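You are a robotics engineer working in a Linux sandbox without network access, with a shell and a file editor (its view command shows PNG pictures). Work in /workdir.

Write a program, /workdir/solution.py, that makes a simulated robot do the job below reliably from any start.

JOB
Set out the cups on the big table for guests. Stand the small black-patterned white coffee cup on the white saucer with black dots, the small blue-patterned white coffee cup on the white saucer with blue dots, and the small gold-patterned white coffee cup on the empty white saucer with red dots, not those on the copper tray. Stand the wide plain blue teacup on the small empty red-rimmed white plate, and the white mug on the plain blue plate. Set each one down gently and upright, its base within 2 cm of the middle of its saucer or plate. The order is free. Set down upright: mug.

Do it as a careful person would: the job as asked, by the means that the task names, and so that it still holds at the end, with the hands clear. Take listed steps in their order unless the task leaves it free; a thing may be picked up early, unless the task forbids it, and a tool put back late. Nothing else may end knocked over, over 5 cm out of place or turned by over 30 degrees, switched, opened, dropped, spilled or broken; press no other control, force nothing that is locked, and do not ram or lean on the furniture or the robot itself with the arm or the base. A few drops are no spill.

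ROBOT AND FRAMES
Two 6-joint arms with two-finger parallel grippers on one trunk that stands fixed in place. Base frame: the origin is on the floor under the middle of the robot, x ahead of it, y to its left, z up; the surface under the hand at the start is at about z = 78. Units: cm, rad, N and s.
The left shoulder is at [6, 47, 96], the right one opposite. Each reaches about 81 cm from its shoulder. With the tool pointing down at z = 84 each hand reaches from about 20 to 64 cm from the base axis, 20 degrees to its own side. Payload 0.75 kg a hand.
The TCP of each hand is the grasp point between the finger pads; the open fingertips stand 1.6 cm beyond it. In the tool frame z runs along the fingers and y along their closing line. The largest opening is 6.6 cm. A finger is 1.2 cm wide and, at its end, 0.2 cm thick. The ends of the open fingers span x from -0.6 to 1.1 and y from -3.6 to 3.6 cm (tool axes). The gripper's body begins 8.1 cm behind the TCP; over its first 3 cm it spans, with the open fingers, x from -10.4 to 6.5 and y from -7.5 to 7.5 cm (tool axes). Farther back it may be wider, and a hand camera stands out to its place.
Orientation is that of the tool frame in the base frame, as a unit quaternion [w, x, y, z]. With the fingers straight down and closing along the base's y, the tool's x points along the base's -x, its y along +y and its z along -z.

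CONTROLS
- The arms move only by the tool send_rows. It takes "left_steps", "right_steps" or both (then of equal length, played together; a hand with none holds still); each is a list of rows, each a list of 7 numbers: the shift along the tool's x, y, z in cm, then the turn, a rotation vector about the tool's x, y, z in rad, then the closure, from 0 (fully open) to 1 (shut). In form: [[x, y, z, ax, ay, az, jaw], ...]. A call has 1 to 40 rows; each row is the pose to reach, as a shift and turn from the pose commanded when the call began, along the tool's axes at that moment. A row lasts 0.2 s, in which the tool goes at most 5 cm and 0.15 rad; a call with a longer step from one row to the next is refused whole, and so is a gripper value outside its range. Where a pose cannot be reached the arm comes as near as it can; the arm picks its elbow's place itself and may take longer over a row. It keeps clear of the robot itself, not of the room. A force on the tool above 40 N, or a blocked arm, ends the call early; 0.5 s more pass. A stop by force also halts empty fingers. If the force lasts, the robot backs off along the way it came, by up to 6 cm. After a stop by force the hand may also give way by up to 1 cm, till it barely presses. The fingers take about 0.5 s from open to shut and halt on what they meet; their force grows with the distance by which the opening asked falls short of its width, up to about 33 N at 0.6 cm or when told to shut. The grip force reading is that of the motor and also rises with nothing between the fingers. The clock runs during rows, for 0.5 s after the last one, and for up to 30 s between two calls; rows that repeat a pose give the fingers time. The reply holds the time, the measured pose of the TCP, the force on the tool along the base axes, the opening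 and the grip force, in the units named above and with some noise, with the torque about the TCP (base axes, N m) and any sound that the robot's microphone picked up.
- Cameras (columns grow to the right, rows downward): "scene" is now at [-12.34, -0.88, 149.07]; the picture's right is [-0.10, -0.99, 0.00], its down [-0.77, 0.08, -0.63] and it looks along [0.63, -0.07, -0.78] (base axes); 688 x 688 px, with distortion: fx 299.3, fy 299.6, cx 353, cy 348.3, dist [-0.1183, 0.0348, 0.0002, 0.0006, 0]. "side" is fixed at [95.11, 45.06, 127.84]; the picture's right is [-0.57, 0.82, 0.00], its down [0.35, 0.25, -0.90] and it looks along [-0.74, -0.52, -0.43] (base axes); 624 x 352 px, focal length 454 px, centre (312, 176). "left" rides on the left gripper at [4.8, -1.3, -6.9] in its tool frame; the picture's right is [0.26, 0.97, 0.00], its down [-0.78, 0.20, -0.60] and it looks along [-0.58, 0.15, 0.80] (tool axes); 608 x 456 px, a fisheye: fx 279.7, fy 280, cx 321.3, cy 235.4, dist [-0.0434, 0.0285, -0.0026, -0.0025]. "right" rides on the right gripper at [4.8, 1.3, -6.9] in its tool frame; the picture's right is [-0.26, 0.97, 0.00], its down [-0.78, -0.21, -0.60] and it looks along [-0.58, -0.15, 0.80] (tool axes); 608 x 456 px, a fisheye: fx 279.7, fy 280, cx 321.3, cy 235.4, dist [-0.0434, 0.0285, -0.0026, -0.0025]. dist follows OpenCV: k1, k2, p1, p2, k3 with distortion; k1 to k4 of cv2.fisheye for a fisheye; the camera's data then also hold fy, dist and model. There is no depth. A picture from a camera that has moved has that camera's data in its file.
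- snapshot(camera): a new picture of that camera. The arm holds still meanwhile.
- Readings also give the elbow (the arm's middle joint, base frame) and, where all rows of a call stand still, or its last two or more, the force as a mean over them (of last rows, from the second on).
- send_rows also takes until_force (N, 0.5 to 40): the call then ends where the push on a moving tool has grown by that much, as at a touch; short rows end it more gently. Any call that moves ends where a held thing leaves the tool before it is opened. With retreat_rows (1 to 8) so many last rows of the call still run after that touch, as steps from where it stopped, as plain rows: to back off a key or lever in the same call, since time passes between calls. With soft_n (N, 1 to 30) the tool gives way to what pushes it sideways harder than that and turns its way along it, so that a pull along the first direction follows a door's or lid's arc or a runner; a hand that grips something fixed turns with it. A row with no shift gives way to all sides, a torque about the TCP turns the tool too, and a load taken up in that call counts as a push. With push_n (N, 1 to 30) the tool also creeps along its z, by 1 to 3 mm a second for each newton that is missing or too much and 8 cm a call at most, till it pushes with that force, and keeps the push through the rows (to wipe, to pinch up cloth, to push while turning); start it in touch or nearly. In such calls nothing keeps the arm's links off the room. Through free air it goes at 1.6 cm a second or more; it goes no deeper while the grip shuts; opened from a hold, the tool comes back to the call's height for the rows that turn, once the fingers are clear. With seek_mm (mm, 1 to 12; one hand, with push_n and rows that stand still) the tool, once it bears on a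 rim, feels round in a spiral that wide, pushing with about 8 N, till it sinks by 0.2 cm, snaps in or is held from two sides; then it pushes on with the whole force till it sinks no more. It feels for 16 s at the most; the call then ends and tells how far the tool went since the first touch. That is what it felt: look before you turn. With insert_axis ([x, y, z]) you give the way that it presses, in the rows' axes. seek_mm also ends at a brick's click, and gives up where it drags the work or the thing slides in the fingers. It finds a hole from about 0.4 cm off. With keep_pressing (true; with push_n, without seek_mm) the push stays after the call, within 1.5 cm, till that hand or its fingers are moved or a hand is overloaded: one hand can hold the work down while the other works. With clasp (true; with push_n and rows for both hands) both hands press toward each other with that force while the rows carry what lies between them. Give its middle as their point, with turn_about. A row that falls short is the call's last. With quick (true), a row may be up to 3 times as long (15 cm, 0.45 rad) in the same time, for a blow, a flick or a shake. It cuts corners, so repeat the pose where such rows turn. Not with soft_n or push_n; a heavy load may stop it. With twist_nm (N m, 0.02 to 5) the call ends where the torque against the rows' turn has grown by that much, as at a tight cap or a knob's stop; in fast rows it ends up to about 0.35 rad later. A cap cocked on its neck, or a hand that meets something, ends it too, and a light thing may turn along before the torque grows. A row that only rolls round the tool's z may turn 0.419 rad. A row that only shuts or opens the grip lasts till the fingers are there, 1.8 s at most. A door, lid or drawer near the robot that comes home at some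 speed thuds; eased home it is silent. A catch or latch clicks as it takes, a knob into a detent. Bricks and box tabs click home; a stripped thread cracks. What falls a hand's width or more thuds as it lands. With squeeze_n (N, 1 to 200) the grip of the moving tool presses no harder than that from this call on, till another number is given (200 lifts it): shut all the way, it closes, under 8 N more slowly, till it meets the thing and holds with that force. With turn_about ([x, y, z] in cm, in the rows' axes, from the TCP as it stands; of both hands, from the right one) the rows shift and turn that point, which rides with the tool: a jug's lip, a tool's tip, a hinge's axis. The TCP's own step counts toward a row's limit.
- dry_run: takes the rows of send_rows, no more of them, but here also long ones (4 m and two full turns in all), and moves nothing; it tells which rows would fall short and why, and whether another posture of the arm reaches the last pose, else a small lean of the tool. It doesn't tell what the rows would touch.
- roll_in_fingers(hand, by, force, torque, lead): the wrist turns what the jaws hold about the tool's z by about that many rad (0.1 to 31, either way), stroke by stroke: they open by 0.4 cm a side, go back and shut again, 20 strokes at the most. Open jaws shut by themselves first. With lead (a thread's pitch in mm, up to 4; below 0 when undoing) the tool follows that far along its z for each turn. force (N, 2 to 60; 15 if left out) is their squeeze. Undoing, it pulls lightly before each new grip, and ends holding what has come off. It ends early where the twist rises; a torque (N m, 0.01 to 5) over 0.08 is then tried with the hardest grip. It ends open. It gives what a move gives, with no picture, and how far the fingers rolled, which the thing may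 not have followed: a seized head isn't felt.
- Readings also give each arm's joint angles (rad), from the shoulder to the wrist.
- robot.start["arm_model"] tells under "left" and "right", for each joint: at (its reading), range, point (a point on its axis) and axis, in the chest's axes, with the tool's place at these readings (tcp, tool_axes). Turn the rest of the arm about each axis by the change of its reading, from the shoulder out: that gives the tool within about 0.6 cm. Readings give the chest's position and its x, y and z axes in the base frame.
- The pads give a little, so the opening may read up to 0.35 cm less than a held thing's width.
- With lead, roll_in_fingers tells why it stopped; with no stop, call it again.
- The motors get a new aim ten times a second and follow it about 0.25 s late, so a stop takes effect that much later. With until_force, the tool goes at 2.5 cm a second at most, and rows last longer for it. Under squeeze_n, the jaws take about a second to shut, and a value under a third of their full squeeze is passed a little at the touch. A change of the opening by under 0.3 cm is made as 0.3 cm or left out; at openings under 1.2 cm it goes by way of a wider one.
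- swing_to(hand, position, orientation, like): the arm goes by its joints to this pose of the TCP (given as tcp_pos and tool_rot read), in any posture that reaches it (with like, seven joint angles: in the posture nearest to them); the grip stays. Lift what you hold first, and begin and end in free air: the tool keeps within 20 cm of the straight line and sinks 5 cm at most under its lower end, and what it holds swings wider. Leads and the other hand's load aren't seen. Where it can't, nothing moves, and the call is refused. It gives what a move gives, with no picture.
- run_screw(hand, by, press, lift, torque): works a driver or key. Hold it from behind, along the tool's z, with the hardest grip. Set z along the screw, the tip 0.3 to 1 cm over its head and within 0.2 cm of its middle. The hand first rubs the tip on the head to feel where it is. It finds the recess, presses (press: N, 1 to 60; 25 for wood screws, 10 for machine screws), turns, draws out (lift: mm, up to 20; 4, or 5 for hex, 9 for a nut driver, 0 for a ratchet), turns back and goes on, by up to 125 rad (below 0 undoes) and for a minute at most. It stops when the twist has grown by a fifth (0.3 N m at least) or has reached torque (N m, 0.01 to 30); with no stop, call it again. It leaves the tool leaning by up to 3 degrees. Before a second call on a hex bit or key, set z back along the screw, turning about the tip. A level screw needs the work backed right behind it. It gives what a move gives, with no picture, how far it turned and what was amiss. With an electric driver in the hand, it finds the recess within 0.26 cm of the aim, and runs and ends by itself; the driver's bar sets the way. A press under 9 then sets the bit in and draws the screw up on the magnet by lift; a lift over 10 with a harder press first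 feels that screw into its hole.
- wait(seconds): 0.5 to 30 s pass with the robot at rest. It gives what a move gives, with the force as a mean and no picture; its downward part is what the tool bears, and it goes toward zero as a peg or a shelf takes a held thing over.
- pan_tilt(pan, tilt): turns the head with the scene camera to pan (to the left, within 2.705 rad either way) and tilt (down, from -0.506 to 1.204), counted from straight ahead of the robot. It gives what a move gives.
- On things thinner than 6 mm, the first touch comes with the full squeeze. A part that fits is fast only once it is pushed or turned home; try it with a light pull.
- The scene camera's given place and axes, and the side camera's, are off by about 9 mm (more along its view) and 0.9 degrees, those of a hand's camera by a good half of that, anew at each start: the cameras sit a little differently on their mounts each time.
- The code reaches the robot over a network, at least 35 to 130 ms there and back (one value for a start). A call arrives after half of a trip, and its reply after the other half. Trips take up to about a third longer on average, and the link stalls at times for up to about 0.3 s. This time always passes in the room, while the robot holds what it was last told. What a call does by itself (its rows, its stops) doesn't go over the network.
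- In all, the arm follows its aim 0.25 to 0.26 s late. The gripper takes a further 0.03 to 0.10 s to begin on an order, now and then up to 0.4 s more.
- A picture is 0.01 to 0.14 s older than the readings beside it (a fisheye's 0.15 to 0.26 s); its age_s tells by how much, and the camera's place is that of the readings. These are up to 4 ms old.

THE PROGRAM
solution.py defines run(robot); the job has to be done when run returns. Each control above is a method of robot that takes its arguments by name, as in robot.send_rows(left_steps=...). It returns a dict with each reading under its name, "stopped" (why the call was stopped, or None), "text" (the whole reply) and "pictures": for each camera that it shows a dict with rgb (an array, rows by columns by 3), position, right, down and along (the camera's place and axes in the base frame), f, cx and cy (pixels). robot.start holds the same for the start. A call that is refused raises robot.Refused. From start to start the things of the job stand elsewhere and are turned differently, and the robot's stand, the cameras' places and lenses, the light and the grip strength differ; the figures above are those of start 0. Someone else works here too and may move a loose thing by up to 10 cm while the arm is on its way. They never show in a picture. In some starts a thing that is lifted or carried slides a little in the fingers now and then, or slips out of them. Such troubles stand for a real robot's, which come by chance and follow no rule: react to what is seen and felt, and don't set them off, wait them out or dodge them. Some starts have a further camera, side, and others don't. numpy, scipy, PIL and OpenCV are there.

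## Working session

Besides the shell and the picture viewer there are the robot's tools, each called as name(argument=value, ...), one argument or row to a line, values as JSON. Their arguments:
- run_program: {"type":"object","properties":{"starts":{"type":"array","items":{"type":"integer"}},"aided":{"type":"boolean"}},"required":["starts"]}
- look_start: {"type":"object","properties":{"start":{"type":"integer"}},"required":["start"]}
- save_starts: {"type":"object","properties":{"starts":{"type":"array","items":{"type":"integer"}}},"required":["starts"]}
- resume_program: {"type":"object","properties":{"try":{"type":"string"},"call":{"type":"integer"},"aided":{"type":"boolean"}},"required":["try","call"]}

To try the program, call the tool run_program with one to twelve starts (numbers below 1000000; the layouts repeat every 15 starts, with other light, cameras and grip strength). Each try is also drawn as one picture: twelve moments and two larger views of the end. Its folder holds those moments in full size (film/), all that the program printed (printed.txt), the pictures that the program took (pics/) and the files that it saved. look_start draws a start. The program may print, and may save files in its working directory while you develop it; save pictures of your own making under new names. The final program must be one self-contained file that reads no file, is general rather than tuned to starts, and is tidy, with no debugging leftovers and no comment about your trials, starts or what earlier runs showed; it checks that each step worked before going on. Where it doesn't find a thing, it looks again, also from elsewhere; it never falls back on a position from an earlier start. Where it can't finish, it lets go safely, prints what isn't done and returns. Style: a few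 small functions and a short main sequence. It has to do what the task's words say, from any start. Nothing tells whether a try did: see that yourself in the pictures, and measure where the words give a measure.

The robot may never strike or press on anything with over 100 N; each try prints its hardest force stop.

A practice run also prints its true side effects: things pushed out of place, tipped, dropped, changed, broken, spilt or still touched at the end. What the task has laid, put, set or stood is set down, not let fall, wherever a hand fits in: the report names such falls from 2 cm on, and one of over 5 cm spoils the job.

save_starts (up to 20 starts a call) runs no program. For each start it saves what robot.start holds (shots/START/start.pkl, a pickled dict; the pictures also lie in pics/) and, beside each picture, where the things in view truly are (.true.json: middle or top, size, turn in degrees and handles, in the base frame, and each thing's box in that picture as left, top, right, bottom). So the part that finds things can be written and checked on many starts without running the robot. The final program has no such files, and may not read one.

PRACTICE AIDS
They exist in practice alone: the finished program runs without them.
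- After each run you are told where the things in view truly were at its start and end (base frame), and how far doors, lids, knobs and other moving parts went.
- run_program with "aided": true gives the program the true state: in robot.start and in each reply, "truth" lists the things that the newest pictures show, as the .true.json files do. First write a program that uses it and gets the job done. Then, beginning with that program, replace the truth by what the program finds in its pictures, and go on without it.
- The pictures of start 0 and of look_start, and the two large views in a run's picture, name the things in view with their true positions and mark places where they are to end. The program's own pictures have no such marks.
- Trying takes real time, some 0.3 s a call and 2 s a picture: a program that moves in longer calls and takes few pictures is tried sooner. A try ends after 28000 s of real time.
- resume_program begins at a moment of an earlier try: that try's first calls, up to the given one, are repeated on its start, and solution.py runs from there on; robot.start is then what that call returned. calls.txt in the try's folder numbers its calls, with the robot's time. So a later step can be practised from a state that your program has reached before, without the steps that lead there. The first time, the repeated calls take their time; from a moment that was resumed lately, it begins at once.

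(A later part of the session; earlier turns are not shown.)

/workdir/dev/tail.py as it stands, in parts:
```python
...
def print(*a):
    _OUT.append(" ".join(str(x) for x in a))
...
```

View /tmp/v.png

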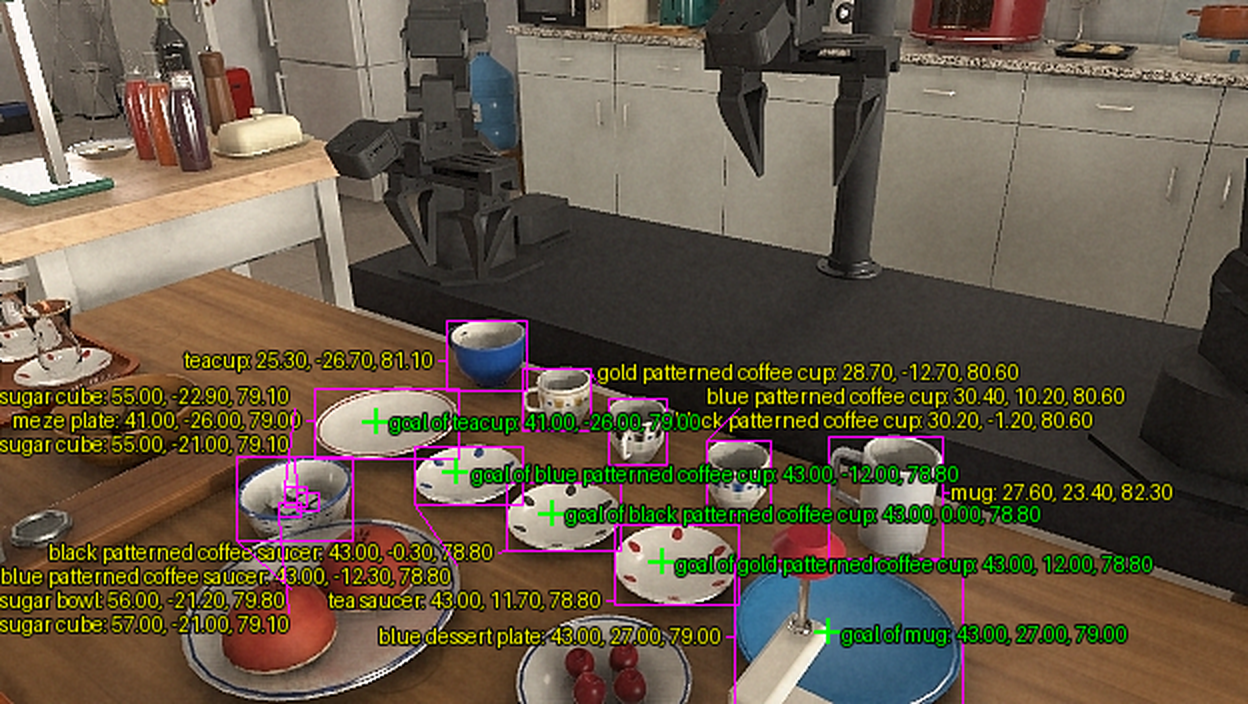

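run_program(
  starts=[1012,1013,1014],
)

```text
start 1012: the program ran to its end; ended at 277 s after 156 calls; force stops 0; side effects: none; picture: runs/026_start1012/film.png
truly, at the start (base frame, cm): black patterned coffee cup middle [32.5, 5.5, 80.6], turned -8.0 degrees; black patterned coffee saucer middle [48.0, 4.7, 78.8], turned -90.0 degrees; blue patterned coffee cup middle [31.6, 14.7, 80.6], turned 30.0 degrees; blue patterned coffee saucer middle [48.0, -7.3, 78.8], turned -90.0 degrees; gold patterned coffee cup middle [30.1, -6.8, 80.6], turned -111.0 degrees; tea saucer middle [48.0, 16.7, 78.8], turned -90.0 degrees; teacup middle [29.7, -32.7, 81.1], turned -90.0 degrees; meze plate middle [46.0, -21.0, 79.0], turned -90.0 degrees; mug middle [31.5, 32.8, 82.3], turned -90.0 degrees; blue dessert plate middle [45.5, 43.7, 79.0], turned -178.0 degrees; cherry stoner plunger middle [61.5, 34.0, 96.2], slid to -0.0 (shut 0.0, open 4.6); cherry middle [59.8, 20.1, 79.7], turned -36.0 degrees; cherry middle [61.9, 22.1, 79.7], turned 52.0 degrees; cherry middle [62.1, 17.9, 79.7], turned 27.0 degrees; cherry stoner middle [63.0, 34.0, 84.5], turned -90.0 degrees; cherry dish middle [62.0, 20.0, 79.0], turned -90.0 degrees
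truly, at the end (base frame, cm): black patterned coffee cup middle [49.0, 5.2, 81.1], turned 14.0 degrees; black patterned coffee saucer middle [48.0, 4.7, 78.8], turned -90.0 degrees; blue patterned coffee cup middle [48.9, -7.1, 81.1], turned -6.0 degrees; blue patterned coffee saucer middle [48.0, -7.3, 78.8], turned -90.0 degrees; gold patterned coffee cup middle [48.4, 15.8, 81.1], turned -69.0 degrees; tea saucer middle [48.0, 16.7, 78.8], turned -90.0 degrees; teacup middle [46.2, -22.0, 81.8], turned -87.0 degrees; meze plate middle [46.0, -21.0, 79.0], turned -90.0 degrees; mug middle [46.2, 42.1, 83.0], turned -67.0 degrees; blue dessert plate middle [45.5, 43.7, 79.0], turned -178.0 degrees; cherry stoner plunger middle [61.5, 34.0, 96.2], slid to -0.0 (shut 0.0, open 4.6); walnut middle [58.2, -42.8, 79.9], turned -97.0 degrees; walnut middle [62.0, -40.9, 79.8], turned -179.0 degrees; wooden walnut bowl middle [62.0, -43.7, 80.1], turned -90.0 degrees; walnut middle [62.6, -46.5, 79.9], turned 1.0 degrees
truly, parts that move: cherry stoner plunger slides from 0 (shut) to 46 (open) mm: -0 at the start, -0 to -0 on the way, -0 at the end
The black cup stands on the black-dotted saucer.
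The mug stands on the blue plate.
The teacup stands on the red-rimmed plate.
The blue cup stands on the blue-dotted saucer.
The gold cup stands on the red-dotted saucer.

start 1013: the program ran to its end; ended at 312 s after 167 calls; force stops 0; side effects: none; picture: runs/026_start1013/film.png
truly, at the start (base frame, cm): black patterned coffee cup middle [32.2, -7.3, 80.6], turned -92.0 degrees; black patterned coffee saucer middle [48.0, -5.3, 78.8], turned -90.0 degrees; blue patterned coffee cup middle [28.0, 4.2, 80.6], turned -117.0 degrees; blue patterned coffee saucer middle [45.6, -16.8, 78.8], turned 1.0 degrees; gold patterned coffee cup middle [30.6, -18.5, 80.6], turned -131.0 degrees; tea saucer middle [48.0, 6.7, 78.8], turned -90.0 degrees; teacup middle [28.0, -30.1, 81.1], turned -90.0 degrees; meze plate middle [45.5, -33.6, 79.0], turned 93.0 degrees; mug middle [28.4, 14.9, 82.3], turned -90.0 degrees; blue dessert plate middle [48.0, 22.0, 79.0], turned -90.0 degrees; cherry stoner plunger middle [61.5, 24.0, 96.2], slid to -0.0 (shut 0.0, open 4.6); cherry middle [59.8, 10.1, 79.7], turned -36.0 degrees; sugar cube middle [60.0, -24.1, 79.1], turned -91.0 degrees; sugar cube middle [60.0, -26.0, 79.1], turned -92.0 degrees; sugar cube middle [60.0, -27.9, 79.1], turned -90.0 degrees; cherry middle [61.9, 12.1, 79.7], turned 52.0 degrees
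truly, at the end (base frame, cm): black patterned coffee cup middle [48.6, -6.0, 81.1], turned -58.0 degrees; black patterned coffee saucer middle [48.0, -5.3, 78.8], turned -90.0 degrees; blue patterned coffee cup middle [44.6, -17.7, 81.1], turned -137.0 degrees; blue patterned coffee saucer middle [45.6, -16.8, 78.8], turned 1.0 degrees; gold patterned coffee cup middle [46.9, 6.1, 81.1], turned -141.0 degrees; tea saucer middle [48.0, 6.7, 78.8], turned -90.0 degrees; teacup middle [45.6, -35.0, 81.8], turned -85.0 degrees; meze plate middle [45.5, -33.6, 79.0], turned 93.0 degrees; mug middle [48.8, 20.4, 83.0], turned -68.0 degrees; blue dessert plate middle [48.0, 22.0, 79.0], turned -90.0 degrees; walnut middle [58.2, -52.8, 79.9], turned -97.0 degrees; brass mortar middle [61.0, 49.0, 82.3], turned -90.0 degrees; cherry stoner plunger middle [61.5, 24.0, 96.2], slid to -0.0 (shut 0.0, open 4.6)
truly, parts that move: cherry stoner plunger slides from 0 (shut) to 46 (open) mm: -0 at the start, -0 to -0 on the way, -0 at the end
teacup: it is no longer where it was
The black cup stands on the black-dotted saucer.
The mug stands on the blue plate.
The teacup stands on the red-rimmed plate.
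The blue cup stands on the blue-dotted saucer.
The gold cup stands on the red-dotted saucer.

start 1014: the program ran to its end; ended at 316 s after 177 calls; force stops 0; side effects: none; picture: runs/026_start1014/film.png
truly, at the start (base frame, cm): black patterned coffee cup middle [31.4, -0.5, 80.6], turned 122.0 degrees; black patterned coffee saucer middle [43.0, -0.3, 78.8], turned -90.0 degrees; blue patterned coffee cup middle [30.6, 13.8, 80.6], turned -172.0 degrees; blue patterned coffee saucer middle [44.5, -11.5, 78.8], turned -180.0 degrees; gold patterned coffee cup middle [27.4, -14.4, 80.6], turned 95.0 degrees; tea saucer middle [43.0, 11.7, 78.8], turned -90.0 degrees; teacup middle [24.1, -35.8, 81.1], turned -90.0 degrees; meze plate middle [41.1, -28.1, 79.0], turned -83.0 degrees; mug middle [22.6, 28.9, 82.3], turned -90.0 degrees; blue dessert plate middle [38.1, 32.5, 79.0], turned 68.0 degrees; cherry middle [54.8, 15.1, 79.7], turned -36.0 degrees; cherry stoner plunger middle [56.5, 29.0, 96.2], slid to -0.0 (shut 0.0, open 4.6); cherry middle [57.1, 12.9, 79.7], turned 27.0 degrees; cherry middle [56.9, 17.1, 79.7], turned 52.0 degrees; cherry dish middle [57.0, 15.0, 79.0], turned -90.0 degrees; cherry middle [58.7, 15.0, 79.7], turned -13.0 degrees
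truly, at the end (base frame, cm): black patterned coffee cup middle [42.0, 0.7, 81.1], turned 134.0 degrees; black patterned coffee saucer middle [43.0, -0.3, 78.8], turned -90.0 degrees; blue patterned coffee cup middle [44.6, -12.7, 81.1], turned -96.0 degrees; blue patterned coffee saucer middle [44.5, -11.5, 78.8], turned -180.0 degrees; gold patterned coffee cup middle [43.1, 12.9, 81.1], turned 76.0 degrees; tea saucer middle [43.0, 11.7, 78.8], turned -90.0 degrees; teacup middle [41.6, -29.1, 81.8], turned -73.0 degrees; meze plate middle [41.1, -28.1, 79.0], turned -83.0 degrees; mug middle [38.1, 30.6, 83.0], turned -92.0 degrees; blue dessert plate middle [38.1, 32.5, 79.0], turned 68.0 degrees; cherry stoner plunger middle [56.5, 29.0, 96.2], slid to -0.0 (shut 0.0, open 4.6); walnut middle [53.2, -47.8, 79.9], turned -97.0 degrees; brass mortar middle [56.0, 54.0, 82.3], turned -90.0 degrees; walnut middle [57.0, -45.9, 79.8], turned -179.0 degrees; wooden walnut bowl middle [57.0, -48.7, 80.1], turned -90.0 degrees; walnut middle [57.6, -51.5, 79.9], turned 1.0 degrees
truly, parts that move: cherry stoner plunger slides from 0 (shut) to 46 (open) mm: -0 at the start, -0 to -0 on the way, -0 at the end
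The black cup stands on the black-dotted saucer.
The mug stands on the blue plate.
The teacup stands on the red-rimmed plate.
The blue cup stands on the blue-dotted saucer.
The gold cup stands on the red-dotted saucer.
```

```bash
cd /workdir; python3 - <<'EOF'
import numpy as np
R={1012:[(49,5.2,14,48,4.7),(48.9,-7.1,-6,48,-7.3),(48.4,15.8,-69,48,16.7),(46.2,-22,-87,46,-21),(46.2,42.1,-67,45.5,43.7)],
1013:[(48.6,-6,-58,48,-5.3),(44.6,-17.7,-137,45.6,-16.8),(46.9,6.1,-141,48,6.7),(45.6,-35,-85,45.5,-33.6),(48.8,20.4,-68,48,22)],
1014:[(42,.7,134,43,-.3),(44.6,-12.7,-96,44.5,-11.5),(43.1,12.9,76,43,11.7),(41.6,-29.1,-73,41.1,-28.1),(38.1,30.6,-92,38.1,32.5)]}
for s,r in R.items():
    print(s,[round(float(np.hypot(x-h*np.cos(np.radians(a))-X,y-h*np.sin(np.radians(a))-Y)),1) for (x,y,a,X,Y),h in zip(r,(.85,.85,.85,1.3,1.6))])
EOF
cmp solution.py runs/026_start1014/solution.py && cmp solution.py runs/025_start1000/solution.py && echo "same file as tested"; grep -cE "development|pickle|truth|open\(" solution.py; tail -12 solution.py; grep -l "no longer" runs/02[56]_*/printed.txt | wc -l
```

```text
1012 [0.3, 0.3, 0.1, 0.3, 0.1]
1013 [0.2, 0.5, 0.4, 0.1, 0.2]
1014 [0.6, 0.4, 0.4, 0.3, 0.3]
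same file as tested
0


def run(robot):
    arms = [Arm(robot, "left"), Arm(robot, "right")]
    table = Table(robot, arms)
    try:
        prepare(arms, table)
        serve_all(arms, table)
    except Trouble as trouble:
        print(f"Stopped: {trouble}")
    for name, dish in JOBS.items():
        print(f"The {name} stands on the {dish}." if table.is_set(name) else f"Not done: the {name} on the {dish}.")
6
```

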